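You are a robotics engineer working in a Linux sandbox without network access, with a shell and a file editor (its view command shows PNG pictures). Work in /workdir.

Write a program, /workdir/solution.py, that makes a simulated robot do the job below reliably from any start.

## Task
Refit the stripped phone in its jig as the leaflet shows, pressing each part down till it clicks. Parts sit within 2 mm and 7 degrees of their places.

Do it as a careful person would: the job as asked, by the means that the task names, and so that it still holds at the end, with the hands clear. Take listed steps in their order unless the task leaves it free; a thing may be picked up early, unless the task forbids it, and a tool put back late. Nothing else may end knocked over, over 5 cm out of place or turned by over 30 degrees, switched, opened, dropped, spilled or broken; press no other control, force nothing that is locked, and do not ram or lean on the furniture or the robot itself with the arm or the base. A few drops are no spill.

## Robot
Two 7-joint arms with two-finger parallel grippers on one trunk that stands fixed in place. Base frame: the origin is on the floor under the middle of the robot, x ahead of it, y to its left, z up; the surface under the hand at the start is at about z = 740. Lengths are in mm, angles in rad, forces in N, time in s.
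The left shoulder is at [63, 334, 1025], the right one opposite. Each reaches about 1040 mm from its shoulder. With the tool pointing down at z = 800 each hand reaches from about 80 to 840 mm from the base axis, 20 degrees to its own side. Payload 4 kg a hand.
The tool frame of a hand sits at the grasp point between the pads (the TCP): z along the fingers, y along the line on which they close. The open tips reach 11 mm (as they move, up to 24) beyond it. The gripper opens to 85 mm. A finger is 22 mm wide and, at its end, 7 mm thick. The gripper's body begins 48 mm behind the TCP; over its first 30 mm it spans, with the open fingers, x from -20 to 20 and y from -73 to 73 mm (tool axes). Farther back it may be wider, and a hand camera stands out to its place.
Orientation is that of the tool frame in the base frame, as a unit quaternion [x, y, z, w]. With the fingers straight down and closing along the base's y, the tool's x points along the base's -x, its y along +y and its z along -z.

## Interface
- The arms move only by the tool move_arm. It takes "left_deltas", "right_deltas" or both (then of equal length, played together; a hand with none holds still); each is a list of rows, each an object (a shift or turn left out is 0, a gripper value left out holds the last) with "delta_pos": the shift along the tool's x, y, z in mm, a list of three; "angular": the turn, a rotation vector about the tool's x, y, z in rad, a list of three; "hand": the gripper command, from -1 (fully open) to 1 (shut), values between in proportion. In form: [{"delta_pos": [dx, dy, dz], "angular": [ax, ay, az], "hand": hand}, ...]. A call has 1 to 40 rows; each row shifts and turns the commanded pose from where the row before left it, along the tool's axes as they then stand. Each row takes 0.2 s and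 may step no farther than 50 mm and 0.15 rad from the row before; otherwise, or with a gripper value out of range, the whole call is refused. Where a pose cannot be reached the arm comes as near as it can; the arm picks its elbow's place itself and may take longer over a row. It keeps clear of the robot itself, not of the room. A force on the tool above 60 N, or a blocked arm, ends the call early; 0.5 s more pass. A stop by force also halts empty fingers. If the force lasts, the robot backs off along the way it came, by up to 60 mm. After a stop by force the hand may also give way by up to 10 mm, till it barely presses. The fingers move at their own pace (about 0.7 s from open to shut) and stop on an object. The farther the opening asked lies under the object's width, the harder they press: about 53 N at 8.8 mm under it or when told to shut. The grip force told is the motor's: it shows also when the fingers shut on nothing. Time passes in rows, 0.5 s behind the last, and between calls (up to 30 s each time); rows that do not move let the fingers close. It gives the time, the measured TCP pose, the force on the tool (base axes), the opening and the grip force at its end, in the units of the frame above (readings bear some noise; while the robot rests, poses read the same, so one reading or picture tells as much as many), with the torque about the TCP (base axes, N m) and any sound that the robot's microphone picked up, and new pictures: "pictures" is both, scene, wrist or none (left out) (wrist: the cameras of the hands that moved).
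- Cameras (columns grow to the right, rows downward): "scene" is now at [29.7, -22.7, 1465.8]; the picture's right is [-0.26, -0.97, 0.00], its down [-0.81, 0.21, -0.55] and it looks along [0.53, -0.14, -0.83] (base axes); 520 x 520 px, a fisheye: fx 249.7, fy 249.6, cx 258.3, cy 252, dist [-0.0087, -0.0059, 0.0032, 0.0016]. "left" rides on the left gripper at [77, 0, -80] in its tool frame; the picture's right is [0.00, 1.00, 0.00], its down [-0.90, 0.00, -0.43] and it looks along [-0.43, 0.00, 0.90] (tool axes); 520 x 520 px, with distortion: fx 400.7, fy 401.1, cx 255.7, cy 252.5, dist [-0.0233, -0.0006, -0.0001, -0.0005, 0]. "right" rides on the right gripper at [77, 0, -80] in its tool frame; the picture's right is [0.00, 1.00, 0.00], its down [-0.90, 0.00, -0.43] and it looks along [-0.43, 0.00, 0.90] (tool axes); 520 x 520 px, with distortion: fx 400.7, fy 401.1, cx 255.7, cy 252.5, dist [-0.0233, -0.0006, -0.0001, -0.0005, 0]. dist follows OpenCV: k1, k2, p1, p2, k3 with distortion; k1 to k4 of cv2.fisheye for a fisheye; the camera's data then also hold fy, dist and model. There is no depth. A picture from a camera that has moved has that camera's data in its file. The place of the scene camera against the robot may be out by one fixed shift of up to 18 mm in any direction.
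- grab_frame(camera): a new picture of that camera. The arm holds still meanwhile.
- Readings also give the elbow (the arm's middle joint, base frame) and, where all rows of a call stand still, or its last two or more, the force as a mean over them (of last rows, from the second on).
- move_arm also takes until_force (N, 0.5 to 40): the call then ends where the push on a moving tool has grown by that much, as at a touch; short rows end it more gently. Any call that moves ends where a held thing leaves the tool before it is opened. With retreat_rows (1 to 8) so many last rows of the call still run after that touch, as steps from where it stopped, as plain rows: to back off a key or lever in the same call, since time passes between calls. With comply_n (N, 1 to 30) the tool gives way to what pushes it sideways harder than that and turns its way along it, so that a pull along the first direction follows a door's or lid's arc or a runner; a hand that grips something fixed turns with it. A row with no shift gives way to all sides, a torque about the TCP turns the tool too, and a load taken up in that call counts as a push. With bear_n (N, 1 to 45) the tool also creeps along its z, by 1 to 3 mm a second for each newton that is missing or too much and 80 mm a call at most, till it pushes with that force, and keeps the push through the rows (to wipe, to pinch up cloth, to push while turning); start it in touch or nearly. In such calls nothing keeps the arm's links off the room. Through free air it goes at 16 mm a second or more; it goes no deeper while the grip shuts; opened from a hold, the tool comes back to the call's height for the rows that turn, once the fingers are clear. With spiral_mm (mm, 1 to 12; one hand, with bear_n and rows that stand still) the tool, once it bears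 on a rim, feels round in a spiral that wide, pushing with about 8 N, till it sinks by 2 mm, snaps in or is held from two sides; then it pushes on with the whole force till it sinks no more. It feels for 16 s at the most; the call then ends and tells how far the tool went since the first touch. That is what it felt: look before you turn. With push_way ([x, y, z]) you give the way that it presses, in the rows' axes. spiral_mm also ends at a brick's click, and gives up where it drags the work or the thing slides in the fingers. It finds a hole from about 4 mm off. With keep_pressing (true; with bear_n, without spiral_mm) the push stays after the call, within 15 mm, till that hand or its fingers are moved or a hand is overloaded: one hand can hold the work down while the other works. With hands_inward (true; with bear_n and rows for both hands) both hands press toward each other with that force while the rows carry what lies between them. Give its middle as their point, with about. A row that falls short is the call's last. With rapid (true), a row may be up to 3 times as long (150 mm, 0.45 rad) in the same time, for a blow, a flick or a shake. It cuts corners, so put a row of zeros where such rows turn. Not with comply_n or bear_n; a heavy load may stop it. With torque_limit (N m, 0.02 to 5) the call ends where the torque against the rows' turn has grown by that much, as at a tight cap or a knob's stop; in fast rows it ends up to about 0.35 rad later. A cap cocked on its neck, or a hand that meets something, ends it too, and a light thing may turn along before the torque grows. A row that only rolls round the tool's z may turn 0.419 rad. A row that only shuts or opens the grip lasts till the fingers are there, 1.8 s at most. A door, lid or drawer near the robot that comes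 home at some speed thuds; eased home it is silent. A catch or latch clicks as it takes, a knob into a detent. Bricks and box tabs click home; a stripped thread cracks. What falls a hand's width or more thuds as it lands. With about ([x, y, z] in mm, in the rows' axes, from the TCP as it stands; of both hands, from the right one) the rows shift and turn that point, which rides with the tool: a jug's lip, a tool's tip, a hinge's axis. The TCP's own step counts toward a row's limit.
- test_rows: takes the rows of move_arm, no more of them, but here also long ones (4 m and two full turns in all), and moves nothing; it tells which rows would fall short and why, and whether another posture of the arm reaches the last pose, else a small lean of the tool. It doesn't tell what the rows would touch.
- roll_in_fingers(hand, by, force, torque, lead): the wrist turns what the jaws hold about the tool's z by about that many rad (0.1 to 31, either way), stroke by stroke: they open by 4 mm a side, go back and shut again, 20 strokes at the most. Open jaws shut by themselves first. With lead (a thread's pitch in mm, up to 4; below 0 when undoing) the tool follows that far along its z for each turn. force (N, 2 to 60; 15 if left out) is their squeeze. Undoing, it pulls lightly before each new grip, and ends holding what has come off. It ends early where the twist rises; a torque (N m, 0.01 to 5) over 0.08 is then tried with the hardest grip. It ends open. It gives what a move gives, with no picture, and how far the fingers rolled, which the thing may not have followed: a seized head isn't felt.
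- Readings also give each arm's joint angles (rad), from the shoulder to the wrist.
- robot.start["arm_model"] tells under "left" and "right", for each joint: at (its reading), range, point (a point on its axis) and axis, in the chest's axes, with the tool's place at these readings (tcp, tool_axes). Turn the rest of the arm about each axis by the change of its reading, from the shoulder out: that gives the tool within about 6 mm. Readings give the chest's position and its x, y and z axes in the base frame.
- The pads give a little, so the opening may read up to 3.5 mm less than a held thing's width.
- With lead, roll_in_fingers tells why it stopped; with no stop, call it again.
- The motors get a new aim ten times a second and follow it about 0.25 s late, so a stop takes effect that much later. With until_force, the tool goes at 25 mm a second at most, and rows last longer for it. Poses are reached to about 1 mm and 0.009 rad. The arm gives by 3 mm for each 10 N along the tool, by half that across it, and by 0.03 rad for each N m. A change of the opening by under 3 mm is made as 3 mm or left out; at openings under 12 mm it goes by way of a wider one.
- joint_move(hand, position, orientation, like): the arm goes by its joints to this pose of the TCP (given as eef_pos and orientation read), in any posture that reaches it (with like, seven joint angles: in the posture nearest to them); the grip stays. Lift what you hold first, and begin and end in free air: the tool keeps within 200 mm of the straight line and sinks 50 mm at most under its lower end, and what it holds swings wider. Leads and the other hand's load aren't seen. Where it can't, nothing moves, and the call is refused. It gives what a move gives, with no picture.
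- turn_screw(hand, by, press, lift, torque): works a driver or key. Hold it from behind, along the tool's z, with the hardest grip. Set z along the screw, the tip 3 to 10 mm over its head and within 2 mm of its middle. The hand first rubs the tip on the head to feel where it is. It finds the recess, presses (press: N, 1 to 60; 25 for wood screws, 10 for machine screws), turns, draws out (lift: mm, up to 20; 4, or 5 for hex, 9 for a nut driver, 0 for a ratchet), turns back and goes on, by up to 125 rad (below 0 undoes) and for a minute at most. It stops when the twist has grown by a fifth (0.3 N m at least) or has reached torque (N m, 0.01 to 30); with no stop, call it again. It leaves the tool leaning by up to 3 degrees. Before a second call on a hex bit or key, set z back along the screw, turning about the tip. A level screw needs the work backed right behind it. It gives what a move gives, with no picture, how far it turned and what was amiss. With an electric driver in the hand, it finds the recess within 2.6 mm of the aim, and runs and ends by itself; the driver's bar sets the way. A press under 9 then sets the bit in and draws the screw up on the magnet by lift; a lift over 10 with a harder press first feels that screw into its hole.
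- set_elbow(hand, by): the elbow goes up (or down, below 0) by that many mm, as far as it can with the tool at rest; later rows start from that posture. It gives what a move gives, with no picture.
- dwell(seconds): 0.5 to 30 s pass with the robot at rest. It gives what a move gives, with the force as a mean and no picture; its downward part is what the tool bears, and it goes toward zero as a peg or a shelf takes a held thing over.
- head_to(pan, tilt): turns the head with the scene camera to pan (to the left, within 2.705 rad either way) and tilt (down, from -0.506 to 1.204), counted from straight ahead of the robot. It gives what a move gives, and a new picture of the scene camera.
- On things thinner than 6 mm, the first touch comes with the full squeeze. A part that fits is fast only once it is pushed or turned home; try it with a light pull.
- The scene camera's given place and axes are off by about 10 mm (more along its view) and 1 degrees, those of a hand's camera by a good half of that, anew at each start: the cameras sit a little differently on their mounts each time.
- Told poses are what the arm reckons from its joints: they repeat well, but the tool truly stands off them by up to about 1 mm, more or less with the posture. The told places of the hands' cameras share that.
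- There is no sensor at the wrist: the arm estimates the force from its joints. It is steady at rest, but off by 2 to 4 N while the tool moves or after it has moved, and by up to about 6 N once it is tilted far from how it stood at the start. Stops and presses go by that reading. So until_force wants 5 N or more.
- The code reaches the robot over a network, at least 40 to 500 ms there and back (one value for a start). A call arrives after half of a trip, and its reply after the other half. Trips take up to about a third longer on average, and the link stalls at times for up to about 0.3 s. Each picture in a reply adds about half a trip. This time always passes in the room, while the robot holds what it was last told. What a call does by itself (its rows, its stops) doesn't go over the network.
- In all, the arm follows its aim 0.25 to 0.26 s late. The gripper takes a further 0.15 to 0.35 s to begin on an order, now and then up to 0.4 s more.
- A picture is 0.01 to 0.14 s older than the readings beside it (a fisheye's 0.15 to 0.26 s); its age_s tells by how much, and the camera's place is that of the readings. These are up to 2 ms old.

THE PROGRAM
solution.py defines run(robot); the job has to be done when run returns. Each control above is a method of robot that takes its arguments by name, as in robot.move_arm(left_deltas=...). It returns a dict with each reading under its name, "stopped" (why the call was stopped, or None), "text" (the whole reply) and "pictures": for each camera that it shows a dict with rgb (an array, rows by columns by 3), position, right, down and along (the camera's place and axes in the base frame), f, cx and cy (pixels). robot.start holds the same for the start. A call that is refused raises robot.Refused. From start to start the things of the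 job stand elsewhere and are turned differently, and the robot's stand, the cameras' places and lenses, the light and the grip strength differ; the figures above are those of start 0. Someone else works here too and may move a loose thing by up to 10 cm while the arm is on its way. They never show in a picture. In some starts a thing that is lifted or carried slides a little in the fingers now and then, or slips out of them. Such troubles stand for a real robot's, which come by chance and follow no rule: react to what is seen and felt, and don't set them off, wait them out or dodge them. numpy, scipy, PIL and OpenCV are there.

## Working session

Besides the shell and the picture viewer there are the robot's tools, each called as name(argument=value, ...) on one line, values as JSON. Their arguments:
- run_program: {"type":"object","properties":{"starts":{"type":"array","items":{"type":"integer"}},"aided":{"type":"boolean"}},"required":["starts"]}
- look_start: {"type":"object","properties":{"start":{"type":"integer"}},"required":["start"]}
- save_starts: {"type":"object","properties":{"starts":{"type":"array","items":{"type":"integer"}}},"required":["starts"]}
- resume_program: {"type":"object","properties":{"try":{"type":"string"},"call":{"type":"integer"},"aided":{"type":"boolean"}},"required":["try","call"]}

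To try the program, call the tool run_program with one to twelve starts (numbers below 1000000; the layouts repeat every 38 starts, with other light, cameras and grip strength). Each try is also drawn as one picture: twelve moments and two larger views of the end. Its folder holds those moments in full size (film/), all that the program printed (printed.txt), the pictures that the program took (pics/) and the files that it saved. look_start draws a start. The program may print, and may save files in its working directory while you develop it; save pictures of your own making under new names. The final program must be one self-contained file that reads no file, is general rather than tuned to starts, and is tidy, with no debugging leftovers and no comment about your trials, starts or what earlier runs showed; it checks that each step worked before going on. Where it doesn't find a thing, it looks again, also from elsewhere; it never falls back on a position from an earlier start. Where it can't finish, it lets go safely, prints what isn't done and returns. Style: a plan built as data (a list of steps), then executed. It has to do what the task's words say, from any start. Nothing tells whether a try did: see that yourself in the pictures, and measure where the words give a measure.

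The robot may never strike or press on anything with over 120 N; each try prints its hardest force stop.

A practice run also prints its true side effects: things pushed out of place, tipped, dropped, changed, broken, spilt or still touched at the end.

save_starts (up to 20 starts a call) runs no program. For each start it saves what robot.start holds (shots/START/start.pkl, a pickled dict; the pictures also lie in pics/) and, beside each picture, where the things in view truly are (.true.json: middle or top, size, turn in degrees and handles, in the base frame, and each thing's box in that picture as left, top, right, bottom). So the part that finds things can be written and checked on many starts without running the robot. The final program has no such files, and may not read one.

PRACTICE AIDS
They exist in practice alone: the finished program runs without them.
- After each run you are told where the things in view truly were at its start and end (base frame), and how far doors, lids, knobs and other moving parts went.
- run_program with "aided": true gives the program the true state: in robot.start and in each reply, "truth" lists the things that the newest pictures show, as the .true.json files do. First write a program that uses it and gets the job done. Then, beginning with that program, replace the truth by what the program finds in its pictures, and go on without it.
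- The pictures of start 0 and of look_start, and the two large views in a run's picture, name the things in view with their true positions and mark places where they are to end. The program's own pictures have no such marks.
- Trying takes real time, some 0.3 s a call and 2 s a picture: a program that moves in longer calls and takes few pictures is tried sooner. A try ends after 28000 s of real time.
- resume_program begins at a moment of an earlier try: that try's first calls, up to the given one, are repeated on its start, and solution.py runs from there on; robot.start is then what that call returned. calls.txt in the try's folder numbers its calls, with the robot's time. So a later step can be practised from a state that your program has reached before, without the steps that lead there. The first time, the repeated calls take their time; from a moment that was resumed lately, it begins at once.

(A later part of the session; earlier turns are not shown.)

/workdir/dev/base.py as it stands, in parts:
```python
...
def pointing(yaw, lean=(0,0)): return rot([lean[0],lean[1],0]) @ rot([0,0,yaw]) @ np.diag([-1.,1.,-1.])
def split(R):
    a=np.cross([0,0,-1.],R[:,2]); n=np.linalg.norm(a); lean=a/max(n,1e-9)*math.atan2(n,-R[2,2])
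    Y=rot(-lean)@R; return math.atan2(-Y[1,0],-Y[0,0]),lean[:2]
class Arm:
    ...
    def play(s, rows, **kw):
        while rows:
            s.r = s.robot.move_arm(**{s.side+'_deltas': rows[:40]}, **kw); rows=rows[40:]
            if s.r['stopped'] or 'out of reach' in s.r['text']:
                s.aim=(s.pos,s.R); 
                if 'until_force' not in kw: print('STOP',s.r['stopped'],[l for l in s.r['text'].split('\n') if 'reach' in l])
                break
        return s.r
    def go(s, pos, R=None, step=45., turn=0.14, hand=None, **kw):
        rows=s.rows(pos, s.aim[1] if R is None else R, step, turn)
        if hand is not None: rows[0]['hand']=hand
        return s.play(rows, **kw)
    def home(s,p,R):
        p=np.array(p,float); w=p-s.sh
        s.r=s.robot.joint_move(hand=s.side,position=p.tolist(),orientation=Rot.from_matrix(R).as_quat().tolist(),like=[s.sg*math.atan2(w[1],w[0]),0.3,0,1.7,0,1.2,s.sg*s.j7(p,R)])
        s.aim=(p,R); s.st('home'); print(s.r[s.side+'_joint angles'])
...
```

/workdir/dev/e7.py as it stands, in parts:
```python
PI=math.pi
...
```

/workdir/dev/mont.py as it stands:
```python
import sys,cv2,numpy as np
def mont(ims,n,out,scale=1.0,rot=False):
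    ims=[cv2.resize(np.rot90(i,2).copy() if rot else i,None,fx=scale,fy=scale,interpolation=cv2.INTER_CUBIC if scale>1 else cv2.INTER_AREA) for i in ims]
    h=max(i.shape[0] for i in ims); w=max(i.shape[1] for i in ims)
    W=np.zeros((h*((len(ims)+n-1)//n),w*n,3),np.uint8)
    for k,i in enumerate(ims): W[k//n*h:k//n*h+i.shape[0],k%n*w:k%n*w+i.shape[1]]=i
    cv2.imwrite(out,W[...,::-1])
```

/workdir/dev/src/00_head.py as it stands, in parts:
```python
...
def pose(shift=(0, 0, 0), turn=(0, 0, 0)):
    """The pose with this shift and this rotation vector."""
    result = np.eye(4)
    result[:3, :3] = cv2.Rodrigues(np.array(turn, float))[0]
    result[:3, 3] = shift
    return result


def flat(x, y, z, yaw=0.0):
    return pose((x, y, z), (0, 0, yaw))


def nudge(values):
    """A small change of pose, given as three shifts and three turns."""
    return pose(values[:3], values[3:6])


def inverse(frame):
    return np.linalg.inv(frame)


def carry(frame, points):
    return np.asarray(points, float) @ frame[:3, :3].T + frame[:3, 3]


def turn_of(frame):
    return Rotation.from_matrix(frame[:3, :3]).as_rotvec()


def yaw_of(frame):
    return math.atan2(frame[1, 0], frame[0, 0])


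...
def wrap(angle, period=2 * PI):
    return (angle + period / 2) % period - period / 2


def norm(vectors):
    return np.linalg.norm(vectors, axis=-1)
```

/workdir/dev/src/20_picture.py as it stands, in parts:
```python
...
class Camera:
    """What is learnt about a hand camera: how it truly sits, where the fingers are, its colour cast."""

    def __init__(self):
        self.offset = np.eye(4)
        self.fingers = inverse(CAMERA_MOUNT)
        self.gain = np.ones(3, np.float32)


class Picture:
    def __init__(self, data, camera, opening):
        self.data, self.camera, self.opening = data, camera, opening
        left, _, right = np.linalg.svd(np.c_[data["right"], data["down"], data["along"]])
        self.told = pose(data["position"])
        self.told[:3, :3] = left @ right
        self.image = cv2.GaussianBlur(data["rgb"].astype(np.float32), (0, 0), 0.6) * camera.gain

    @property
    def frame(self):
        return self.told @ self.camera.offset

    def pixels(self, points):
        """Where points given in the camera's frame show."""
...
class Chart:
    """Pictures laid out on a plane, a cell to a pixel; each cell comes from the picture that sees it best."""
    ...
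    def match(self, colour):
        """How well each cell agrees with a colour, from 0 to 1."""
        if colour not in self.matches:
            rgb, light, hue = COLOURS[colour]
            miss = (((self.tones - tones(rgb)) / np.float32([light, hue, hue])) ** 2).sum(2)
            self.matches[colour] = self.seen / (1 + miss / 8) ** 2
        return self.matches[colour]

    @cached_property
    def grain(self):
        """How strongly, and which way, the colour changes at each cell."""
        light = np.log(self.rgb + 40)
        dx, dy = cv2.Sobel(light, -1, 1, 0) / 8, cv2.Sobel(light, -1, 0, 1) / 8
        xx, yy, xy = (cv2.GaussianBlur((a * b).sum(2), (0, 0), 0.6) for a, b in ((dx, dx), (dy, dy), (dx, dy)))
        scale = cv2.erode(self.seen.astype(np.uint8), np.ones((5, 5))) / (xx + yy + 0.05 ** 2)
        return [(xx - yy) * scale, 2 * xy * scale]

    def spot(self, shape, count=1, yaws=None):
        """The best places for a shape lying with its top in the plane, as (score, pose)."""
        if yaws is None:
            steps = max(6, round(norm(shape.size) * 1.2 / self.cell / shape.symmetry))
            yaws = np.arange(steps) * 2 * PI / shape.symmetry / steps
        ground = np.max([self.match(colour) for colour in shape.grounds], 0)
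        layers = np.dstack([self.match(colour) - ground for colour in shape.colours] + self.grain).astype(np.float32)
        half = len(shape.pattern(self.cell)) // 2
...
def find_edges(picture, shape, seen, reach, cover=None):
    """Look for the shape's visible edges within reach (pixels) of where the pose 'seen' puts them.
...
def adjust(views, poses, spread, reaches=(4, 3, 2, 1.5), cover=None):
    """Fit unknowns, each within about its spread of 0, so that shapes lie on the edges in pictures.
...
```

```bash
cd /workdir; python3 - <<'E'
exec(open('dev/lib.py').read())
for run,side in (('007_start23','right'),('008_start23','left'),('006_start8','right')):
    L=pickle.load(open(f'runs/{run}/log.pkl','rb'))
    print(run)
    for p in L:
        if p['side']!=side: continue
        T=pose(p['tcp']); T[:3,:3]=p['R']; C=pose(p['position']); C[:3,:3]=np.c_[p['right'],p['down'],p['along']]
        N=T@CAMERA_MOUNT; d=C[:3,3]-N[:3,3]
        print(' ',p['tag'][:10],T[:3,3].round(),round(math.atan2(-T[1,0],-T[0,0]),2),'base d',d,'tool d',T[:3,:3].T@d,'rot',(turn_of(C@inverse(N))*1000).round(1))
E
```

```text
007_start23
  phone [626.  -8. 849.] 1.57 base d [ 0.4 -1.4 -0.1] tool d [ 1.4 -0.4  0.1] rot [ 0.4 -0.8  0. ]
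  phone [602.  10. 812.] 2.6 base d [ 0.4  -1.77 -0.19] tool d [1.14 1.32 0.55] rot [ 1.3 -2.3  0.1]
  phone [612. -13. 809.] -2.68 base d [ 0.34 -1.22 -0.18] tool d [-0.23  1.25  0.18] rot [ 0.8 -0.8  0.6]
  phone [626.  -0. 827.] -1.57 base d [ 0.72 -1.73 -0.2 ] tool d [-1.66  0.72  0.54] rot [1.9 1.  0.4]
  buzzer mot [ 738. -196.  788.] 1.17 base d [ 0.26 -1.17  0.06] tool d [ 0.85 -0.69 -0.48] rot [-0.6  0.3  0.9]
  buzzer mot [ 709. -198.  779.] -3.04 base d [ 0.35 -1.5  -0.21] tool d [0.14 1.52 0.24] rot [ 0.2 -1.8 -0. ]
  buzzer mot [ 730. -213.  784.] -1.97 base d [ 0.3  -1.71 -0.01] tool d [-1.46  0.95  0.02] rot [ 2.6 -1.4  0.4]
  charging b [ 616. -306.  793.] 0.82 base d [ 0.92 -1.31 -0.04] tool d [ 0.32 -1.56 -0.1 ] rot [0.6 1.  2.1]
  charging b [ 589. -298.  783.] 2.89 base d [ 0.13 -1.32  0.11] tool d [0.47 1.25 0.01] rot [ 0.3 -2.3  1. ]
  charging b [ 613. -310.  793.] -2.32 base d [ 0.34 -1.74 -0.2 ] tool d [-0.94  1.44  0.5 ] rot [0.9 0.4 1.2]
  speaker bo [ 532. -297.  802.] 1.31 base d [ 0.87 -1.49 -0.38] tool d [ 1.26 -1.23 -0.18] rot [1.9 0.9 2. ]
  speaker bo [ 504. -303.  792.] -2.9 base d [ 0.42 -1.36 -0.18] tool d [0.03 1.42 0.19] rot [ 0.4 -0.4  0.9]
  speaker bo [ 530. -301.  802.] -1.83 base d [ 0.37 -1.71 -0.33] tool d [-1.39  0.8   0.77] rot [-0.2 -0.4  1.1]
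  flat batte [ 623. -236.  811.] 1.31 base d [ 0.66 -1.3  -0.2 ] tool d [ 1.06 -0.97 -0.3 ] rot [-0.6  0.7  2.4]
  flat batte [ 602. -229.  806.] -2.9 base d [ 0.43 -1.43 -0.12] tool d [0.05 1.49 0.13] rot [ 0.3 -1.3 -0.5]
  flat batte [ 629. -218.  812.] -1.84 base d [-0.12 -2.   -0.5 ] tool d [-1.73  0.41  1.06] rot [1.9 0.4 2.5]
  ribbon lin [ 680. -281.  811.] 1.31 base d [ 0.61 -1.4  -0.41] tool d [ 1.25 -0.95 -0.16] rot [0.8 0.  0.5]
  ribbon lin [ 660. -275.  806.] -2.9 base d [ 0.12 -1.36 -0.18] tool d [-0.25  1.35  0.12] rot [-0.1 -1.1  0.4]
  ribbon lin [ 685. -265.  812.] -1.83 base d [ 0.48 -1.62  0.05] tool d [-1.39  0.88  0.37] rot [ 1.3 -0.4  0.9]
  beige modu [ 602. -281.  902.] 1.57 base d [ 0.73 -1.36 -0.07] tool d [ 1.36 -0.73  0.07] rot [-0.1  0.   1.3]
  beige modu [ 638. -246.  902.] 3.14 base d [ 0.34 -1.66 -0.25] tool d [0.34 1.66 0.25] rot [ 2.1 -1.   0. ]
  beige modu [ 602. -212.  902.] -1.58 base d [ 0.5  -1.29 -0.21] tool d [-1.28  0.51  0.21] rot [ 0.9 -0.2  1.9]
  hand85 [451. -42. 950.] 1.57 base d [ 0.24 -1.51 -0.15] tool d [ 1.05 -0.23 -1.09] rot [-0.3  0.2 -0.1]
  hand40 [451. -42. 950.] 1.57 base d [ 0.44 -1.38 -0.36] tool d [ 1.14 -0.44 -0.86] rot [1.3 0.4 2.1]
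  hand12 [451. -42. 950.] 1.57 base d [ 0.44 -1.38 -0.36] tool d [ 1.14 -0.44 -0.86] rot [1.3 0.4 2.1]
  hand85 [451. -42. 950.] 1.57 base d [ 0.44 -1.38 -0.36] tool d [ 1.14 -0.44 -0.86] rot [1.5 0.4 2.1]
  hand40 [451. -42. 950.] 1.57 base d [ 0.44 -1.38 -0.36] tool d [ 1.14 -0.44 -0.86] rot [1.3 0.4 2.1]
  hand12 [451. -42. 950.] 1.57 base d [ 0.44 -1.38 -0.36] tool d [ 1.14 -0.44 -0.86] rot [1.3 0.4 2.1]
008_start23
  phone [626.  -8. 848.] 1.57 base d [-1.68  1.43  0.22] tool d [-1.42  1.69 -0.21] rot [-0.3  0.7 -0.5]
  phone [602.  10. 811.] 2.6 base d [-1.95  0.96  0.16] tool d [-2.02  0.18 -0.79] rot [ 0.3 -1.6  1.1]
  phone [611. -13. 808.] -2.68 base d [-1.6   0.91  0.17] tool d [-1.03 -1.53 -0.16] rot [ 1.5 -1.6 -1. ]
  phone [626.  -1. 827.] -1.57 base d [-1.6   0.78  0.19] tool d [ 0.72 -1.6  -0.34] rot [ 2.5 -0.8  0.4]
  large came [686. 170. 800.] 1.6 base d [-1.56  1.16  0.08] tool d [-1.11  1.53  0.44] rot [ 0.5  0.4 -0.7]
  large came [661. 156. 790.] -2.62 base d [-1.38  1.38 -0.25] tool d [-0.56 -1.88  0.11] rot [ 0.8 -0.   1.4]
  large came [686. 165. 800.] -1.55 base d [-1.7   1.11 -0.2 ] tool d [ 1.15 -1.68 -0.14] rot [ 1.3 -1.9  1.3]
  earpiece [444. 286. 777.] 1.27 base d [-1.23  1.27  0.09] tool d [-0.79  1.55 -0.3 ] rot [0.2 1.5 0.2]
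  earpiece [436. 258. 788.] 2.34 base d [-1.3   0.95  0.07] tool d [-1.46  0.28  0.62] rot [ 0.8  0.5 -0.1]
  earpiece [427. 231. 778.] -1.87 base d [-1.24  0.9  -0.33] tool d [ 0.4  -1.46  0.44] rot [1.2 0.8 1. ]
  earpiece [440. 254. 787.] -0.8 base d [-1.51  0.85  0.21] tool d [ 1.53 -0.49 -0.69] rot [ 1.  -1.2  1. ]
  camera cla [648. 288. 790.] 0.52 base d [-1.14  1.15  0.05] tool d [0.42 1.57 0.06] rot [ 0.9  0.4 -0.5]
  camera cla [624. 272. 800.] 1.59 base d [-1.3   1.11  0.09] tool d [-1.05  1.28  0.41] rot [-0.1  0.9  2. ]
  camera cla [599. 260. 791.] -2.62 base d [-1.36  0.95  0.02] tool d [-0.68 -1.51 -0.2 ] rot [ 1.9 -0.4 -0.3]
  camera cla [624. 268. 800.] -1.55 base d [-1.71  0.88  0.06] tool d [ 0.85 -1.69 -0.33] rot [1.1 0.2 0.2]
  main board [529. 436. 778.] 1.9 base d [-1.41  0.88  0.25] tool d [-1.18  1.06 -0.56] rot [ 1.4 -0.4  0.1]
  main board [540. 409. 788.] 2.97 base d [-1.64  1.04 -0.2 ] tool d [-1.53 -0.74  0.96] rot [0.6 1.  0.6]
  main board [548. 382. 778.] -1.25 base d [-1.12  1.13 -0.14] tool d [ 1.35 -0.7   0.49] rot [1.4 1.5 1.1]
  main board [544. 408. 788.] -0.18 base d [-1.39  0.98 -0.14] tool d [ 1.52  0.71 -0.33] rot [ 0.9 -0.2  0.9]
  plug guard [508. 204. 789.] 1.13 base d [-1.72  1.35 -0.12] tool d [-0.39  2.13  0.33] rot [ 0.4 -0.1 -0.5]
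  plug guard [480. 203. 779.] -3.08 base d [-1.32  0.98  0.01] tool d [-1.21 -1.06 -0.32] rot [ 0.9 -1.7 -0.3]
  plug guard [506. 200. 788.] -2.01 base d [-1.67  0.75  0.11] tool d [-0.05 -1.83 -0.1 ] rot [1.5 0.  0.5]
  grey modul [629. 194. 901.] 1.57 base d [-1.36  0.97  0.18] tool d [-0.97  1.36 -0.19] rot [0.4 0.3 1.2]
  grey modul [665. 229. 901.] 3.14 base d [-1.8   1.19  0.  ] tool d [-1.8  -1.19 -0.  ] rot [ 0.9 -0.1  1.1]
  grey modul [630. 264. 901.] -1.57 base d [-1.77  1.2  -0.1 ] tool d [ 1.2  -1.77  0.09] rot [ 1.3 -1.1  1.4]
006_start8
  hand-1 [ 449. -100.  850.] -0.0 base d [ 0.12  1.29 -0.36] tool d [-0.11  1.29  0.36] rot [ 0.5 -1.9  0.4]
  hand-0.6 [ 449. -100.  850.] -0.0 base d [ 0.28  1.29 -0.31] tool d [-0.27  1.29  0.31] rot [ 0.5 -0.   0.4]
  hand-0.2 [ 449. -100.  850.] -0.0 base d [ 0.28  1.29 -0.21] tool d [-0.27  1.29  0.21] rot [ 0.5 -0.   0.4]
  hand0.2 [ 449. -100.  850.] -0.0 base d [ 0.28  1.29 -0.21] tool d [-0.27  1.29  0.21] rot [ 0.5 -0.1  0.4]
  hand0.5 [ 449. -100.  850.] -0.0 base d [ 0.28  1.29 -0.31] tool d [-0.27  1.29  0.31] rot [ 0.5 -0.   0.4]
  hand0.7 [ 449. -100.  850.] -0.0 base d [ 0.28  1.29 -0.21] tool d [-0.27  1.29  0.21] rot [0.5 0.1 0.4]
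  hand0.8 [ 449. -100.  850.] -0.0 base d [ 0.28  1.29 -0.31] tool d [-0.27  1.29  0.31] rot [ 0.5 -0.1  0.4]
  hand0.9 [ 449. -100.  850.] -0.0 base d [ 0.28  1.29 -0.21] tool d [-0.27  1.29  0.21] rot [ 0.5 -0.1  0.4]
  hand1 [ 449. -100.  850.] -0.0 base d [ 0.28  1.29 -0.21] tool d [-0.27  1.29  0.21] rot [ 0.5 -0.   0.4]
  hand0.5 [ 449. -100.  850.] -0.0 base d [ 0.28  1.29 -0.31] tool d [-0.27  1.29  0.31] rot [ 0.5 -0.   0.4]
  hand-1 [ 449. -100.  850.] -0.0 base d [ 0.28  1.29 -0.21] tool d [-0.27  1.29  0.21] rot [ 0.5 -0.   0.4]
  ph0 [621.  45. 852.] -0.0 base d [ 0.66  1.53 -0.01] tool d [-0.65  1.54  0.  ] rot [-0.6 -3.3  0.3]
  ph0 [622.   4. 820.] 0.0 base d [0.8  1.25 0.32] tool d [-0.87  1.25 -0.05] rot [ 0.4  0.8 -0.1]
  ph0 [622.  84. 820.] 0.0 base d [ 0.55  1.18 -0.06] tool d [-0.51  1.18  0.22] rot [ 0.5 -0.2 -0. ]
  ph0 [652.   1. 795.] 0.0 base d [ 0.64  1.59 -0.03] tool d [-0.64  1.59 -0.06] rot [-2.5 -0.5 -1.2]
  ph0 [652.  45. 792.] 0.0 base d [ 0.95  1.14 -0.22] tool d [-0.97  1.14  0.11] rot [-0.2 -1.9 -1.3]
  ph0 [650.  89. 795.] 0.0 base d [0.18 1.74 0.56] tool d [-0.18  1.74 -0.57] rot [ 2.7 -1.2  0.2]
  ph-0.8 [625.  46. 843.] -0.81 base d [ 0.26  1.36 -0.52] tool d [0.8  1.13 0.53] rot [ 0.6 -1.3  0.1]
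  ph-1.57 [625.  50. 853.] -1.57 base d [ 0.53  1.33 -0.42] tool d [1.33 0.53 0.42] rot [ 0.3 -0.9  0.1]
  ph-1.57 [626.  61. 796.] -1.57 base d [ 0.47  1.27 -0.18] tool d [1.27 0.47 0.18] rot [ 1.4 -1.2 -0.5]
  ph-1.57 [626.  53. 787.] -1.57 base d [ 0.23  1.4  -0.34] tool d [1.23 0.24 0.74] rot [ 0.4 -0.6 -0.2]
  ph-1.57 [626.  -6. 786.] -1.57 base d [ 0.18  1.67 -0.17] tool d [1.55 0.18 0.65] rot [ 1.1 -0.1 -0.3]
  ph-1.57 [626. -33. 795.] -1.57 base d [-0.1   2.03  0.08] tool d [ 2.03 -0.1  -0.08] rot [ 1.6 -0.6  1. ]
  ph-1.57 [626.  12. 812.] -1.57 base d [-0.04  1.71 -0.27] tool d [ 1.71 -0.04 -0.25] rot [-0.9  0.5  0.7]
  ph-2.4 [626.  45. 845.] -2.4 base d [ 0.47  1.6  -0.17] tool d [ 1.43 -0.85  0.16] rot [-0.4 -2.2  0.3]
  ph-3.14 [631.  44. 854.] -3.14 base d [ 0.36  1.8  -0.45] tool d [ 0.36 -1.8   0.45] rot [-0.5 -0.5  1.3]
  ph-3.14 [592.  -0. 788.] -3.14 base d [ 0.5   1.66 -0.12] tool d [ 0.42 -1.65  0.31] rot [-3.2 -1.9 -0.3]
  ph-3.14 [592.  46. 787.] -3.14 base d [0.4  1.49 0.06] tool d [ 0.39 -1.49  0.1 ] rot [ 1.  -2.3  0.1]
  ph-3.14 [592.  90. 788.] -3.14 base d [-0.1   1.71  0.7 ] tool d [ 0.19 -1.7  -0.69] rot [-0.4 -5.8  0.1]
  ph-3.14 [605.  90. 800.] -3.13 base d [ 0.46  1.24 -0.35] tool d [ 0.47 -1.24  0.36] rot [ 0.1 -2.8 -2. ]
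  ph-3.14 [605.  -0. 799.] 3.14 base d [ 0.2   1.45 -0.1 ] tool d [ 0.19 -1.45  0.1 ] rot [ 1.2 -1.9 -0.4]
  ph-4.0 [626.  45. 845.] 2.28 base d [ 0.36  1.33 -0.33] tool d [-0.77 -1.14  0.34] rot [-0.1 -2.1 -1.2]
  ph-4.7 [626.  40. 852.] 1.59 base d [ 0.11  1.88 -0.41] tool d [-1.88 -0.14  0.41] rot [-0.6 -1.7 -0.4]
  ph-4.7 [625. 107. 800.] 1.58 base d [ 0.03  1.38 -1.01] tool d [-1.38 -0.05  1.01] rot [0.  0.1 0.6]
  ph-4.7 [626.  26. 800.] 1.58 base d [ 0.25  1.82 -0.78] tool d [-1.82 -0.26  0.79] rot [-1.3  0.2  0.2]
  touch1 [ 480. -100.  764.] -1.57 base d [0.38 1.39 0.21] tool d [ 1.39  0.38 -0.21] rot [ 0.7 -0.1 -0.2]
  touch0.2 [ 480. -101.  763.] -1.57 base d [ 0.35  1.51 -0.11] tool d [1.51 0.36 0.11] rot [ 1.   0.8 -0.6]
  touch-0.4 [ 480. -100.  759.] -1.57 base d [ 0.19  1.3  -0.3 ] tool d [1.3 0.2 0.3] rot [ 1.3 -2.7  1.4]
  touch-1 [ 481. -100.  751.] -1.57 base d [ 0.38  1.5  -0.2 ] tool d [1.5  0.38 0.2 ] rot [ 1.2 -1.8 -0.8]
```

```bash
cd /workdir; cat > dev/tmp.py <<'E'
exec(open('dev/lib.py').read())
from scipy.optimize import least_squares
L=[p for p in pickle.load(open('runs/006_start8/log.pkl','rb')) if p['tag'].startswith('ph')]
off,gain,_=pickle.load(open('dev/cams.pkl','rb'))['006_start8']
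PH=pickle.load(open('dev/ph8.pkl','rb')); print(len(PH),len(L)); ph0=flat(626,45,760,-PI/2)
cam=Camera(); cam.gain=gain; c=np.load('dev/c8.npy'); cam.offset=pose(c[3:],c[:3])
obs=[]
for p in L:
    P=Picture(p,cam,85); sc,f=Chart([P],ph0,(220,140),1.0).spot(PHONE,1,tuple(np.arange(-2,3)*0.012))[0]
    s0=inverse(P.frame)@f
    v,m=adjust([(P,PHONE)],lambda v:[s0@nudge(v)],[4,4,4,.01,.01,.02],(9,6,4,3,2,2,1.5))
    if m[0]>.7:
        T=pose(p['tcp']); T[:3,:3]=p['R']; s=s0@nudge(v)
        pts=find_edges(P,PHONE,s,1.5)[0][::10]
        obs.append((P,s,pts,P.told,T@CAMERA_MOUNT))
print(len(obs))
for k,name in ((3,'camera'),(4,'tcp')):
    def res(x): return np.concatenate([(o[0].pixels(carry(inverse(o[k]@nudge(x[:6]))@ph0@nudge(x[6:]),o[2]))-o[0].pixels(carry(o[1],o[2]))).ravel() for o in obs])
    r=least_squares(res,np.zeros(12),x_scale=[1,1,1,.01,.01,.01]*2); print(name,r.x*([1,1,1,1e3,1e3,1e3]*2),'rms',np.sqrt((r.fun**2).mean()))
E
python3 dev/tmp.py
```

```text
24 24
23
camera [-3.86  2.08  4.75  2.73  0.56  1.22 -2.05 -0.03 -0.5   1.49 -1.3   1.3 ] rms 0.5521520687407928
tcp [-3.98  2.09  5.06  3.66  1.08  1.13 -0.58 -0.6  -0.62  0.96  0.21  1.61] rms 0.7793266155348545
```

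```bash
cd /workdir; cat > dev/e8.py <<'E'
def run(robot):
    log=[]; A=Arm(robot,'right',log); rng=np.random.default_rng(0)
    A.home([400,-330,980],pointing(math.pi))
    def rec(tag):
        r=robot.grab_frame(camera='right'); p=r['pictures']['right']
        log.append(dict(tag=tag,aim=A.aim,tcp=A.pos,R=A.R,tcp2=r.get('right_eef_pos'),cam=p['position'],C=np.c_[p['right'],p['down'],p['along']],j=A.r['right_joint angles'],keys=list(r.keys())))
    p=np.array([626,-60,830.]); R=pointing(-math.pi/2)
    A.go(p,R); A.play([{}]*2); rec('big')
    for i in range(10): p=p+[0.3,0,0]; A.go(p); A.play([{}]*2); rec('x.3')
    for i in range(8): p=p+[0,0,-0.3]; A.go(p); A.play([{}]*2); rec('z.3')
    for i in range(10): q=p+rng.normal(0,4,3); A.go(q); A.play([{}]*2); rec('r4')
    for i in range(10): q=p+rng.normal(0,20,3)+[0,0,20]; A.go(q,pointing(-math.pi/2+rng.normal(0,.4))); A.play([{}]*2); rec('r20')
    for i in range(6): q=p+rng.normal(0,20,3)+[0,0,20]; A.go(q,pointing(-math.pi/2+rng.normal(0,.4))); rec('nostill')
    pickle.dump(log,open('log.pkl','wb'))
E
cat dev/base.py dev/e8.py > solution.py
```

```text
(no output)
```

run_program(starts=[25], aided=true)

```text
start 25: the program ran to its end; ended at 118 s after 130 calls; force stops 0; side effects: none; picture: runs/016_start25/film.png
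truly, at the start (base frame, mm): large camera middle [767.0, 244.0, 755.0], turned -94.0 degrees; small camera middle [711.0, 45.0, 743.0], turned -15.0 degrees; earpiece middle [517.0, 198.0, 742.0], turned -23.0 degrees; main board middle [630.0, 292.0, 747.0], turned 144.0 degrees; plug guard middle [499.0, 120.0, 743.0], turned -161.0 degrees; buzzer motor middle [571.0, -316.0, 747.0], turned -149.0 degrees; charging board middle [514.0, -12.0, 742.0], turned 29.0 degrees; speaker box middle [526.0, -286.0, 755.0], turned -97.0 degrees; flat battery pack middle [609.0, -200.0, 754.0], turned -97.0 degrees; ribbon link middle [672.0, -238.0, 754.0], turned -97.0 degrees; beige module board middle [588.0, -228.0, 746.0], turned -97.0 degrees; stripped phone middle [626.0, 45.0, 762.0], turned -90.0 degrees; grey module board middle [716.0, 308.0, 746.0], turned -94.0 degrees; refit leaflet middle [845.0, -68.0, 873.0], turned -92.0 degrees
truly, at the end (base frame, mm): large camera middle [767.0, 244.0, 755.0], turned -94.0 degrees; small camera middle [711.0, 45.0, 743.0], turned -15.0 degrees; earpiece middle [517.0, 198.0, 742.0], turned -23.0 degrees; main board middle [630.0, 292.0, 747.0], turned 144.0 degrees; plug guard middle [499.0, 120.0, 743.0], turned -161.0 degrees; charging board middle [514.0, -12.0, 742.0], turned 29.0 degrees; speaker box middle [526.0, -286.0, 755.0], turned -97.0 degrees; flat battery pack middle [609.0, -200.0, 754.0], turned -97.0 degrees; ribbon link middle [672.0, -238.0, 754.0], turned -97.0 degrees; stripped phone middle [626.0, 45.0, 762.0], turned -90.0 degrees; refit leaflet middle [845.0, -68.0, 873.0], turned -92.0 degrees; beige module board middle [588.0, -228.0, 746.0], turned -97.0 degrees; grey module board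 middle [716.0, 308.0, 746.0], turned -94.0 degrees
home [ 400.  -330.5  979.8] err [ 0.  -0.5 -0.2] [-4.  2.  4.] e [125.2, -341.9, 1440.0] j7 -0.021 F [1.7, 2.5, -0.4] op 85.3 0.1 t 7.9  []
[-0.094, 0.159, -0.106, 1.916, 0.024, 1.07, -0.021]
```

```bash
cd /workdir; python3 - <<'E'
exec(open('dev/lib.py').read())
L=pickle.load(open('runs/016_start25/log.pkl','rb')); print(L[0]['keys'])
rows=[]
for p in L:
    A=pose(p['aim'][0]); A[:3,:3]=p['aim'][1]; T=pose(p['tcp']); T[:3,:3]=p['R']; C=pose(p['cam']); u,_,v=np.linalg.svd(p['C']); C[:3,:3]=u@v
    K=C@inverse(CAMERA_MOUNT)
    rows.append(np.r_[T[:3,3]-A[:3,3],turn_of(T@inverse(A))*1e3,K[:3,3]-A[:3,3],turn_of(K@inverse(A))*1e3])
rows=np.array(rows); m=(rows[:,6:9]-rows[:,:3]).mean(0); print(m); rows[:,6:9]-=m
for p,r in zip(L,rows): print(p['tag'].ljust(8),'tcp',r[:3],r[3:6].round(0),' cam',r[6:9],r[9:].round(0), p['tcp2'] and np.array(p['tcp2'])-p['tcp'])
E
```

```text
['stopped', 'text', 'taken', 'truth', 'pictures']
[ 1.27  0.05 -0.2 ]
big      tcp [ 0.4 -0.4 -0.1] [ 1. -4.  1.]  cam [ 0.3  -0.22 -0.11] [ 1. -4.  2.] None
x.3      tcp [ 0.1 -0.4 -0.1] [ 1. -4.  1.]  cam [-0.   -0.11 -0.02] [ 2. -4.  2.] None
x.3      tcp [-0.3 -0.4 -0.1] [ 1. -4.  1.]  cam [-0.3  -0.11 -0.02] [ 2. -4.  2.] None
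x.3      tcp [-0.6 -0.4 -0.1] [ 1. -4.  1.]  cam [-0.6  -0.12 -0.01] [ 2. -4.  2.] None
x.3      tcp [0.2 0.1 0.1] [ 1. -4.  1.]  cam [ 0.09  0.29 -0.12] [ 2. -4.  2.] None
x.3      tcp [-0.1  0.1  0.1] [ 1. -4.  1.]  cam [-0.22  0.29 -0.12] [ 2. -4.  2.] None
x.3      tcp [-0.4  0.1  0.1] [ 1. -4.  1.]  cam [-0.51  0.29 -0.12] [ 2. -4.  2.] None
x.3      tcp [ 0.   0.5 -0.1] [ 1. -4.  1.]  cam [0.16 0.38 0.19] [ 2. -4.  1.] None
x.3      tcp [-0.3  0.5 -0.1] [ 1. -4.  1.]  cam [-0.14  0.37  0.1 ] [ 1. -4.  1.] None
x.3      tcp [-0.6  0.5 -0.1] [ 1. -4.  1.]  cam [-0.45  0.38  0.09] [ 2. -4.  1.] None
x.3      tcp [-0.5 -0.5  0.1] [ 1. -4.  1.]  cam [-0.54 -0.53  0.1 ] [ 1. -4.  1.] None
z.3      tcp [-0.5 -0.4  0.4] [ 1. -4.  1.]  cam [-0.54 -0.53  0.4 ] [ 1. -4.  1.] None
z.3      tcp [-0.5 -0.4  0.7] [ 1. -4.  1.]  cam [-0.54 -0.53  0.7 ] [ 1. -4.  1.] None
z.3      tcp [-0.4 -0.4 -0.1] [ 1. -4.  1.]  cam [-0.41 -0.52  0.09] [ 2. -4.  2.] None
z.3      tcp [-0.4 -0.5  0.1] [ 1. -4.  1.]  cam [-0.41 -0.51  0.38] [ 2. -4.  2.] None
z.3      tcp [-0.4 -0.4  0.4] [ 1. -4.  1.]  cam [-0.42 -0.51  0.68] [ 2. -4.  2.] None
z.3      tcp [-0.2 -0.5 -0.1] [ 1. -4.  1.]  cam [-0.43 -0.49 -0.23] [ 2. -4.  1.] None
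z.3      tcp [-0.2 -0.6  0.2] [ 1. -4.  1.]  cam [-0.43 -0.49  0.07] [ 2. -4.  1.] None
z.3      tcp [-0.2 -0.5  0.5] [ 1. -4.  1.]  cam [-0.43 -0.49  0.37] [ 2. -4.  1.] None
r4       tcp [ 0.1   0.43 -0.26] [ 1. -4.  1.]  cam [ 0.28  0.33 -0.19] [ 2. -4.  2.] None
r4       tcp [-0.42  0.34  0.15] [ 1. -4.  1.]  cam [-0.34  0.35  0.02] [ 2. -4.  2.] None
r4       tcp [-0.32 -0.39 -0.29] [ 1. -4.  1.]  cam [-0.26 -0.11 -0.29] [ 2. -4.  1.] None
r4       tcp [-0.34  0.19 -0.07] [ 1. -4.  1.]  cam [-0.36  0.16 -0.16] [ 1. -4.  2.] None
r4       tcp [ 0.   -0.32  0.08] [ 1. -4.  1.]  cam [ 0.08 -0.13  0.16] [ 2. -4.  2.] None
r4       tcp [ 0.23  0.18 -0.03] [ 1. -4.  1.]  cam [0.35 0.26 0.05] [ 2. -4.  2.] None
r4       tcp [-0.45  0.03  0.51] [ 1. -4.  1.]  cam [-0.37  0.19  0.42] [ 1. -4.  2.] None
r4       tcp [-0.37  0.36 -0.01] [ 1. -4.  1.]  cam [-0.3   0.16  0.17] [ 2. -4.  1.] None
r4       tcp [-0.21  0.42 -0.13] [ 1. -4.  1.]  cam [0.21 0.2  0.07] [ 2. -4.  2.] None
r4       tcp [-0.01 -0.07  0.12] [-0.  3.  3.]  cam [-0.15 -0.04  0.05] [-0.  1.  2.] None
r20      tcp [-0.01 -0.22 -0.12] [ 0.  0. -1.]  cam [ 0.03 -0.43 -0.15] [-1.  0. -0.] None
r20      tcp [-0.09  0.29  0.08] [ 1.  1. -1.]  cam [-0.05  0.48  0.17] [ 2.  2. -0.] None
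r20      tcp [-0.18 -0.27  0.38] [-2.  1. -2.]  cam [-0.03 -0.19  0.46] [-1.  2. -2.] None
r20      tcp [-0.22  0.27  0.31] [-1.  1.  1.]  cam [-0.26  0.32  0.32] [-1.  0.  1.] None
r20      tcp [ 0.34 -0.41 -0.23] [-0. -4. -2.]  cam [ 0.5  -0.22 -0.02] [ 0. -3. -3.] None
r20      tcp [ 0.35 -0.23  0.49] [ 4. -1.  3.]  cam [ 0.27 -0.48  0.35] [ 4. -1.  3.] None
r20      tcp [ 0.37 -0.    0.3 ] [ 4. -1. -7.]  cam [ 0.4  -0.31  0.16] [ 3. -0. -5.] None
r20      tcp [ 0.58 -0.17  0.13] [1. 3. 3.]  cam [ 0.72 -0.23  0.18] [2. 3. 2.] None
r20      tcp [ 0.11 -1.08 -0.08] [ 1.  1. -4.]  cam [-0.29 -0.74 -0.11] [ 2.  2. -2.] None
r20      tcp [ 0.33 -0.31  0.13] [ 1.  3. -4.]  cam [ 0.18 -0.31  0.17] [-0.  2. -3.] None
nostill  tcp [0.06 0.23 1.22] [-3. -2.  3.]  cam [-0.13  0.29  0.67] [-3. -3.  1.] None
nostill  tcp [ 0.26  0.11 -0.47] [1. 2. 6.]  cam [ 0.42 -0.33 -0.2 ] [-0.  2.  3.] None
nostill  tcp [0.32 0.35 0.03] [-3.  0. -3.]  cam [ 0.12  0.32 -0.21] [-1.  0. -0.] None
nostill  tcp [ 0.15  0.52 -0.05] [ 2. -1.  2.]  cam [ 0.4   0.15 -0.24] [ 2. -1. -0.] None
nostill  tcp [ 0.18  0.11 -0.41] [ 1.  2. -1.]  cam [ 0.09  0.07 -0.35] [ 1.  2. -2.] None
nostill  tcp [0.45 0.31 0.56] [4. 1. 0.]  cam [0.65 0.12 0.24] [3. 1. 1.] None
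```

```bash
cd /workdir
python3 - <<'E'
import pickle,numpy as np
print({tuple(np.round(pickle.load(open(f'/workdir/shots/{s}/start.pkl','rb'))['chest position'],0)) for s in range(38)})
d=pickle.load(open('/workdir/shots/0/start.pkl','rb'))
print([(j['range'],j['point']) for j in d['arm_model']['right']['joints']] if 'joints' in d['arm_model']['right'] else d['arm_model']['right'])
E
cat > dev/src/30_arm.py <<'E'
# ---------------------------------------------------------------- the arms

class Trouble(Exception):
    """A step that did not go as it should."""


def pointing(yaw, lean=(0, 0), at=(0, 0, 0)):
    """The tool with its fingers down, turned about the vertical and then leant about a level axis."""
    return pose(at, (*lean, 0)) @ flat(0, 0, 0, yaw) @ np.diag([-1.0, 1.0, -1.0, 1.0])


def bearing(tool):
    """The yaw and the lean that 'pointing' needs to give this tool."""
    axis = np.cross(-UP, tool[:3, 2])
    lean = axis / max(norm(axis), 1e-9) * math.atan2(norm(axis), -tool[2, 2])
    return yaw_of(pose(turn=-lean) @ tool) + PI, lean[:2]


def raised(frame, height):
    return pose(height * UP) @ frame


class Arm:
    def __init__(self, robot, side):
        self.robot, self.side, self.sign = robot, side, 1 if side == "right" else -1
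        self.shoulder = np.add(robot.start["chest position"], (60, -330 * self.sign, 0))
        self.camera, self.sounds = Camera(), []
        self.read(robot.start)
        self.aim = self.tool

    def read(self, reply):
        self.tool = pose(reply[self.side + "_eef_pos"], Rotation.from_quat(reply[self.side + "_orientation"]).as_rotvec())
        self.opening, self.squeeze = reply[self.side + "_opening"], reply[self.side + "_grip_force"]
        for line in reply["text"].splitlines():
            if line.startswith("heard:"):
                self.sounds += [sound.strip() for sound in line[6:].split(",")]

    def wrist(self, tool):
        """How far the wrist stands from the shoulder, in which direction, and how far it has to roll."""
        offset = carry(tool, (0, 0, -310)) - self.shoulder
        azimuth = math.atan2(offset[1], offset[0])
        return norm(offset), azimuth, wrap(bearing(tool)[0] - azimuth - PI)

    def reaches(self, tool):
        distance, _, roll = self.wrist(tool)
        return 250 < distance < 712 and abs(roll) < 2.55

    def path(self, start, goal, step=45.0):
        """Poses on the straight way between two poses; the wrist rolls within its range."""
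        ends = [np.r_[tool[:3, 3], sum(self.wrist(tool)[1:]) + PI, bearing(tool)[1]] for tool in (start, goal)]
        change = ends[1] - ends[0]
        count = max(1, math.ceil(norm(change[:3]) / step), math.ceil(norm(change[3:]) / 0.13))
        return [pointing(p[3], p[4:], p[:3]) for p in np.linspace(*ends, count + 1)[1:]]

    def play(self, rows, **guard):
        """Run the rows; gives whether a touch ended them."""
        for first in range(0, len(rows), 40):
            reply = self.robot.move_arm(**{self.side + "_deltas": rows[first:first + 40]}, **guard)
            self.read(reply)
            if reply["stopped"] or "out of reach" in reply["text"]:
                self.aim = self.tool
                if not (guard and reply["stopped"]):
                    raise Trouble(f"the {self.side} arm was stopped ({reply['stopped'] or 'out of reach'})")
                return True
        return False

    def move(self, *goals, step=45.0, opening=None, **guard):
        """Go through the poses in turn; gives whether a touch ended the move."""
        rows = []
        for goal in goals:
            for waypoint in self.path(self.aim, goal, step):
                change, self.aim = inverse(self.aim) @ waypoint, waypoint
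                rows.append({"delta_pos": change[:3, 3].tolist(), "angular": turn_of(change).tolist()})
        if opening is not None:
            rows[0]["hand"] = float(np.clip(1 - opening / 42.5, -1, 1))
        return self.play(rows + [{}] * (0 if guard else 2), **guard)

    def grip(self, opening):
        self.play([{"hand": float(np.clip(1 - opening / 42.5, -1, 1))}])
        self.play([{}] * 2)

    @property
    def rest(self):
        return pointing(PI, at=self.shoulder + (340, 0, -55))

    def unwind(self):
        """Go to the resting pose by the joints, with the elbow up and the wrist in the middle of its range."""
        self.read(self.robot.joint_move(
            hand=self.side, position=self.rest[:3, 3].tolist(),
            orientation=Rotation.from_matrix(self.rest[:3, :3]).as_quat().tolist(), like=[0, 0.2, 0, 1.9, 0, 1.1, 0]))
        self.aim = self.rest

    def look(self):
        data = self.robot.grab_frame(camera=self.side)["pictures"][self.side]
        self.camera.drifts.append(data["position"] - carry(self.tool, CAMERA_MOUNT[:3, 3]))
        return Picture(data, self.camera, self.opening)


def viewing(eye, forward=0.0):
    """The tool pose that has its camera at the eye, looking down and by an angle forward."""
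    return pose(eye, (0, -forward, 0)) @ flat(0, 0, 0, PI / 2) @ np.diag([-1.0, 1.0, -1.0, 1.0]) @ inverse(CAMERA_MOUNT)
E
python3 - <<'E'
import re
p='/workdir/dev/src/20_picture.py'; s=open(p).read()
s=s.replace('''    """What is learnt about a hand camera: how it truly sits, where the fingers are, its colour cast."""

    def __init__(self):
        self.offset = np.eye(4)
        self.fingers = inverse(CAMERA_MOUNT)
        self.gain = np.ones(3, np.float32)
''','''    """What is learnt about a hand camera: how it truly sits, how its told place is off, its colour cast."""

    def __init__(self):
        self.offset, self.drifts, self.gain = np.eye(4), [], np.ones(3, np.float32)

    @property
    def fingers(self):
        """The tool's pose in the camera's frame."""
        return inverse(CAMERA_MOUNT @ self.offset)
''')
s=s.replace('''        self.image = cv2.GaussianBlur(data["rgb"].astype(np.float32), (0, 0), 0.6) * camera.gain

    @property
    def frame(self):
        return self.told @ self.camera.offset
''','''
    @cached_property
    def image(self):
        return cv2.GaussianBlur(self.data["rgb"].astype(np.float32), (0, 0), 0.6) * self.camera.gain

    @property
    def frame(self):
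        return pose(-np.mean(self.camera.drifts[:12], 0)) @ self.told @ self.camera.offset
''')
open(p,'w').write(s)
E
python3 - <<'E'
exec(open('/workdir/dev/lib.py').read())
T=viewing((500,0,990)); print(T, bearing(T)); print((T@CAMERA_MOUNT)); print(viewing((500,0,990),.2)@CAMERA_MOUNT)
print(bearing(pointing(1.0,(.1,.2))))
E
```

```text
{(np.float64(0.0), np.float64(-0.0), np.float64(1025.0))}
{'at': [0.07854, 0.37682, -0.6058, 1.47358, 0.21607, 1.35856, 2.44486], 'range': [[-3.05433, 3.05433], [-2.19911, 2.19911], [-3.05433, 3.05433], [0.03491, 2.53073], [-3.05433, 3.05433], [-2.04204, 2.04204], [-3.05433, 3.05433]], 'point': [[60.0, -330.0, -128.4], [60.4, -335.4, 0.0], [138.1, -335.6, 195.6], [211.5, -324.6, 392.6], [364.0, -188.8, 349.9], [443.2, -122.2, 327.6], [443.1, -122.1, 160.1]], 'axis': [[0.0, 0.0, 1.0], [-0.0785, 0.9969, 0.0], [-0.3669, -0.0289, -0.9298], [-0.5924, 0.7779, 0.2096], [-0.7495, -0.6276, 0.2109], [-0.642, 0.7667, 0.0], [0.0002, 0.0002, 1.0]], 'slides': [False, False, False, False, False, False, False], 'tcp': [443.1, -122.2, 18.1], 'tool_axes': [[-1.0, -0.0003, 0.0002], [-0.0003, 1.0, -0.0002], [-0.0002, -0.0002, -1.0]]}
[[  0.9   -0.     0.43 464.97]
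 [ -0.    -1.    -0.     0.  ]
 [  0.43   0.    -0.9  884.64]
 [  0.     0.     0.     1.  ]] (3.141592653589793, array([-0.  , -0.45]))
[[ -0.  -1.   0. 500.]
 [ -1.   0.  -0.  -0.]
 [  0.   0.  -1. 990.]
 [  0.   0.   0.   1.]]
[[ -0.    -0.98   0.2  500.  ]
 [ -1.     0.    -0.    -0.  ]
 [ -0.    -0.2   -0.98 990.  ]
 [  0.     0.     0.     1.  ]]
(1.0, array([0.1, 0.2]))
```

```bash
cd /workdir; cat > dev/s1.py <<'E'
import pickle
def run(robot):
    arms=[Arm(robot,s) for s in ('right','left')]; log=[]
    ph=np.array([t['centre'] for t in robot.start['truth'] if t['name']=='stripped phone'][0]); ph[2]=760
    def snap(A,tag):
        r=robot.grab_frame(camera=A.side); d=dict(r['pictures'][A.side]); d.update(side=A.side,tool=A.tool,opening=A.opening,tag=tag,truth=r.get('truth')); log.append(d)
    for A in arms: A.unwind()
    for A in arms:
        for x,y,f in ((500,400,0),(690,400,.22),(690,200,.22),(500,200,0),(500,0,0),(690,0,.22)):
            A.move(viewing((x,-A.sign*y,990),f)); snap(A,'survey')
        for d in ((0,45,200),(0,-45,200),(-10,0,145)):
            A.move(viewing(ph+d)); snap(A,'phone')
        A.move(raised(A.aim,30),A.rest)
    pickle.dump(log,open('log.pkl','wb'))
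E
cat dev/src/*.py dev/s1.py > solution.py
```

```text
(no output)
```

run_program(starts=[0,15,20], aided=true)

```text
start 0: the program ran to its end; ended at 64 s after 40 calls; force stops 0; side effects: none; picture: runs/017_start0/film.png
truly, at the start (base frame, mm): large camera middle [640.0, 230.0, 755.0], turned -65.0 degrees; small camera middle [591.0, 257.0, 748.0], turned -170.0 degrees; earpiece middle [480.0, 76.0, 742.0], turned 31.0 degrees; camera clamp middle [542.0, 300.0, 755.0], turned -65.0 degrees; main board middle [621.0, 344.0, 747.0], turned -11.0 degrees; plug guard middle [524.0, -41.0, 743.0], turned -156.0 degrees; buzzer motor middle [501.0, 38.0, 742.0], turned 1.0 degrees; charging board middle [547.0, -162.0, 747.0], turned -88.0 degrees; speaker box middle [445.0, -259.0, 755.0], turned -78.0 degrees; flat battery pack middle [497.0, -151.0, 754.0], turned -78.0 degrees; ribbon link middle [569.0, -166.0, 754.0], turned -78.0 degrees; grey module board middle [565.0, 262.0, 746.0], turned -65.0 degrees; beige module board middle [486.0, -184.0, 746.0], turned -78.0 degrees; stripped phone middle [626.0, 45.0, 762.0], turned -90.0 degrees
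truly, at the end (base frame, mm): main board middle [621.0, 344.0, 747.0], turned -11.0 degrees; plug guard middle [524.0, -41.0, 743.0], turned -156.0 degrees; speaker box middle [445.0, -259.0, 755.0], turned -78.0 degrees; flat battery pack middle [497.0, -151.0, 754.0], turned -78.0 degrees; ribbon link middle [569.0, -166.0, 754.0], turned -78.0 degrees; beige module board middle [486.0, -184.0, 746.0], turned -78.0 degrees; grey module board middle [565.0, 262.0, 746.0], turned -65.0 degrees; stripped phone middle [626.0, 45.0, 762.0], turned -90.0 degrees

start 15: the program ran to its end; ended at 59 s after 40 calls; force stops 0; side effects: none; picture: runs/017_start15/film.png
truly, at the start (base frame, mm): large camera middle [693.0, 119.0, 755.0], turned -92.0 degrees; small camera middle [720.0, 209.0, 748.0], turned 43.0 degrees; earpiece middle [849.0, -115.0, 742.0], turned 36.0 degrees; camera clamp middle [637.0, 227.0, 755.0], turned -92.0 degrees; main board middle [732.0, 253.0, 746.0], turned 67.0 degrees; plug guard middle [792.0, 13.0, 743.0], turned 5.0 degrees; buzzer motor middle [658.0, -463.0, 747.0], turned -98.0 degrees; charging board middle [610.0, -384.0, 747.0], turned -71.0 degrees; speaker box middle [630.0, -433.0, 755.0], turned -100.0 degrees; flat battery pack middle [718.0, -351.0, 754.0], turned -100.0 degrees; ribbon link middle [778.0, -392.0, 754.0], turned -100.0 degrees; beige module board middle [695.0, -378.0, 746.0], turned -100.0 degrees; grey module board middle [640.0, 181.0, 746.0], turned -92.0 degrees; stripped phone middle [726.0, -105.0, 762.0], turned -90.0 degrees
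truly, at the end (base frame, mm): plug guard middle [792.0, 13.0, 743.0], turned 5.0 degrees; flat battery pack middle [718.0, -351.0, 754.0], turned -100.0 degrees; ribbon link middle [778.0, -392.0, 754.0], turned -100.0 degrees; grey module board middle [640.0, 181.0, 746.0], turned -92.0 degrees; beige module board middle [695.0, -378.0, 746.0], turned -100.0 degrees; stripped phone middle [726.0, -105.0, 762.0], turned -90.0 degrees

start 20: the program ran to its end; ended at 68 s after 40 calls; force stops 0; side effects: none; picture: runs/017_start20/film.png
truly, at the start (base frame, mm): large camera middle [686.0, 213.0, 755.0], turned -86.0 degrees; small camera middle [855.0, 333.0, 743.0], turned 151.0 degrees; earpiece middle [510.0, 224.0, 742.0], turned -155.0 degrees; camera clamp middle [619.0, 314.0, 755.0], turned -86.0 degrees; main board middle [867.0, 258.0, 742.0], turned -12.0 degrees; plug guard middle [462.0, 366.0, 743.0], turned 153.0 degrees; buzzer motor middle [565.0, -80.0, 747.0], turned -7.0 degrees; charging board middle [559.0, -326.0, 742.0], turned 49.0 degrees; speaker box middle [457.0, -217.0, 755.0], turned -99.0 degrees; flat battery pack middle [544.0, -134.0, 754.0], turned -99.0 degrees; ribbon link middle [605.0, -175.0, 754.0], turned -99.0 degrees; beige module board middle [521.0, -161.0, 746.0], turned -99.0 degrees; stripped phone middle [626.0, 45.0, 762.0], turned -90.0 degrees; refit leaflet middle [853.0, -74.0, 873.0], turned -70.0 degrees; grey module board middle [627.0, 269.0, 746.0], turned -86.0 degrees
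truly, at the end (base frame, mm): speaker box middle [457.0, -217.0, 755.0], turned -99.0 degrees; flat battery pack middle [544.0, -134.0, 754.0], turned -99.0 degrees; ribbon link middle [605.0, -175.0, 754.0], turned -99.0 degrees; beige module board middle [521.0, -161.0, 746.0], turned -99.0 degrees; grey module board middle [627.0, 269.0, 746.0], turned -86.0 degrees; stripped phone middle [626.0, 45.0, 762.0], turned -90.0 degrees
```

```bash
cd /workdir; cat > dev/sv.py <<'E'
exec(open('/workdir/dev/lib.py').read())
def survey_log(s):
    L=pickle.load(open(sorted(glob.glob(f'/workdir/runs/*_start{s}/survey.pkl')+glob.glob(f'/workdir/runs/01[7-9]_start{s}/log.pkl')+glob.glob(f'/workdir/runs/02[0-1]_start{s}/log.pkl'))[-1],'rb'))
    cams={k:Camera() for k in ('left','right')}; T={}
    for d in L:
        cams[d['side']].drifts.append(d['position']-carry(d['tool'],CAMERA_MOUNT[:3,3]))
        for t in d['truth'] or []: T[t['name']]=t
    return L,cams,T
if __name__=='__main__':
    L,cams,T=survey_log(int(sys.argv[1]))
    mont([d['rgb'] for d in L],6,'pics/a.png',.62)
E
python3 dev/sv.py 20
```

```text
(no output)
```

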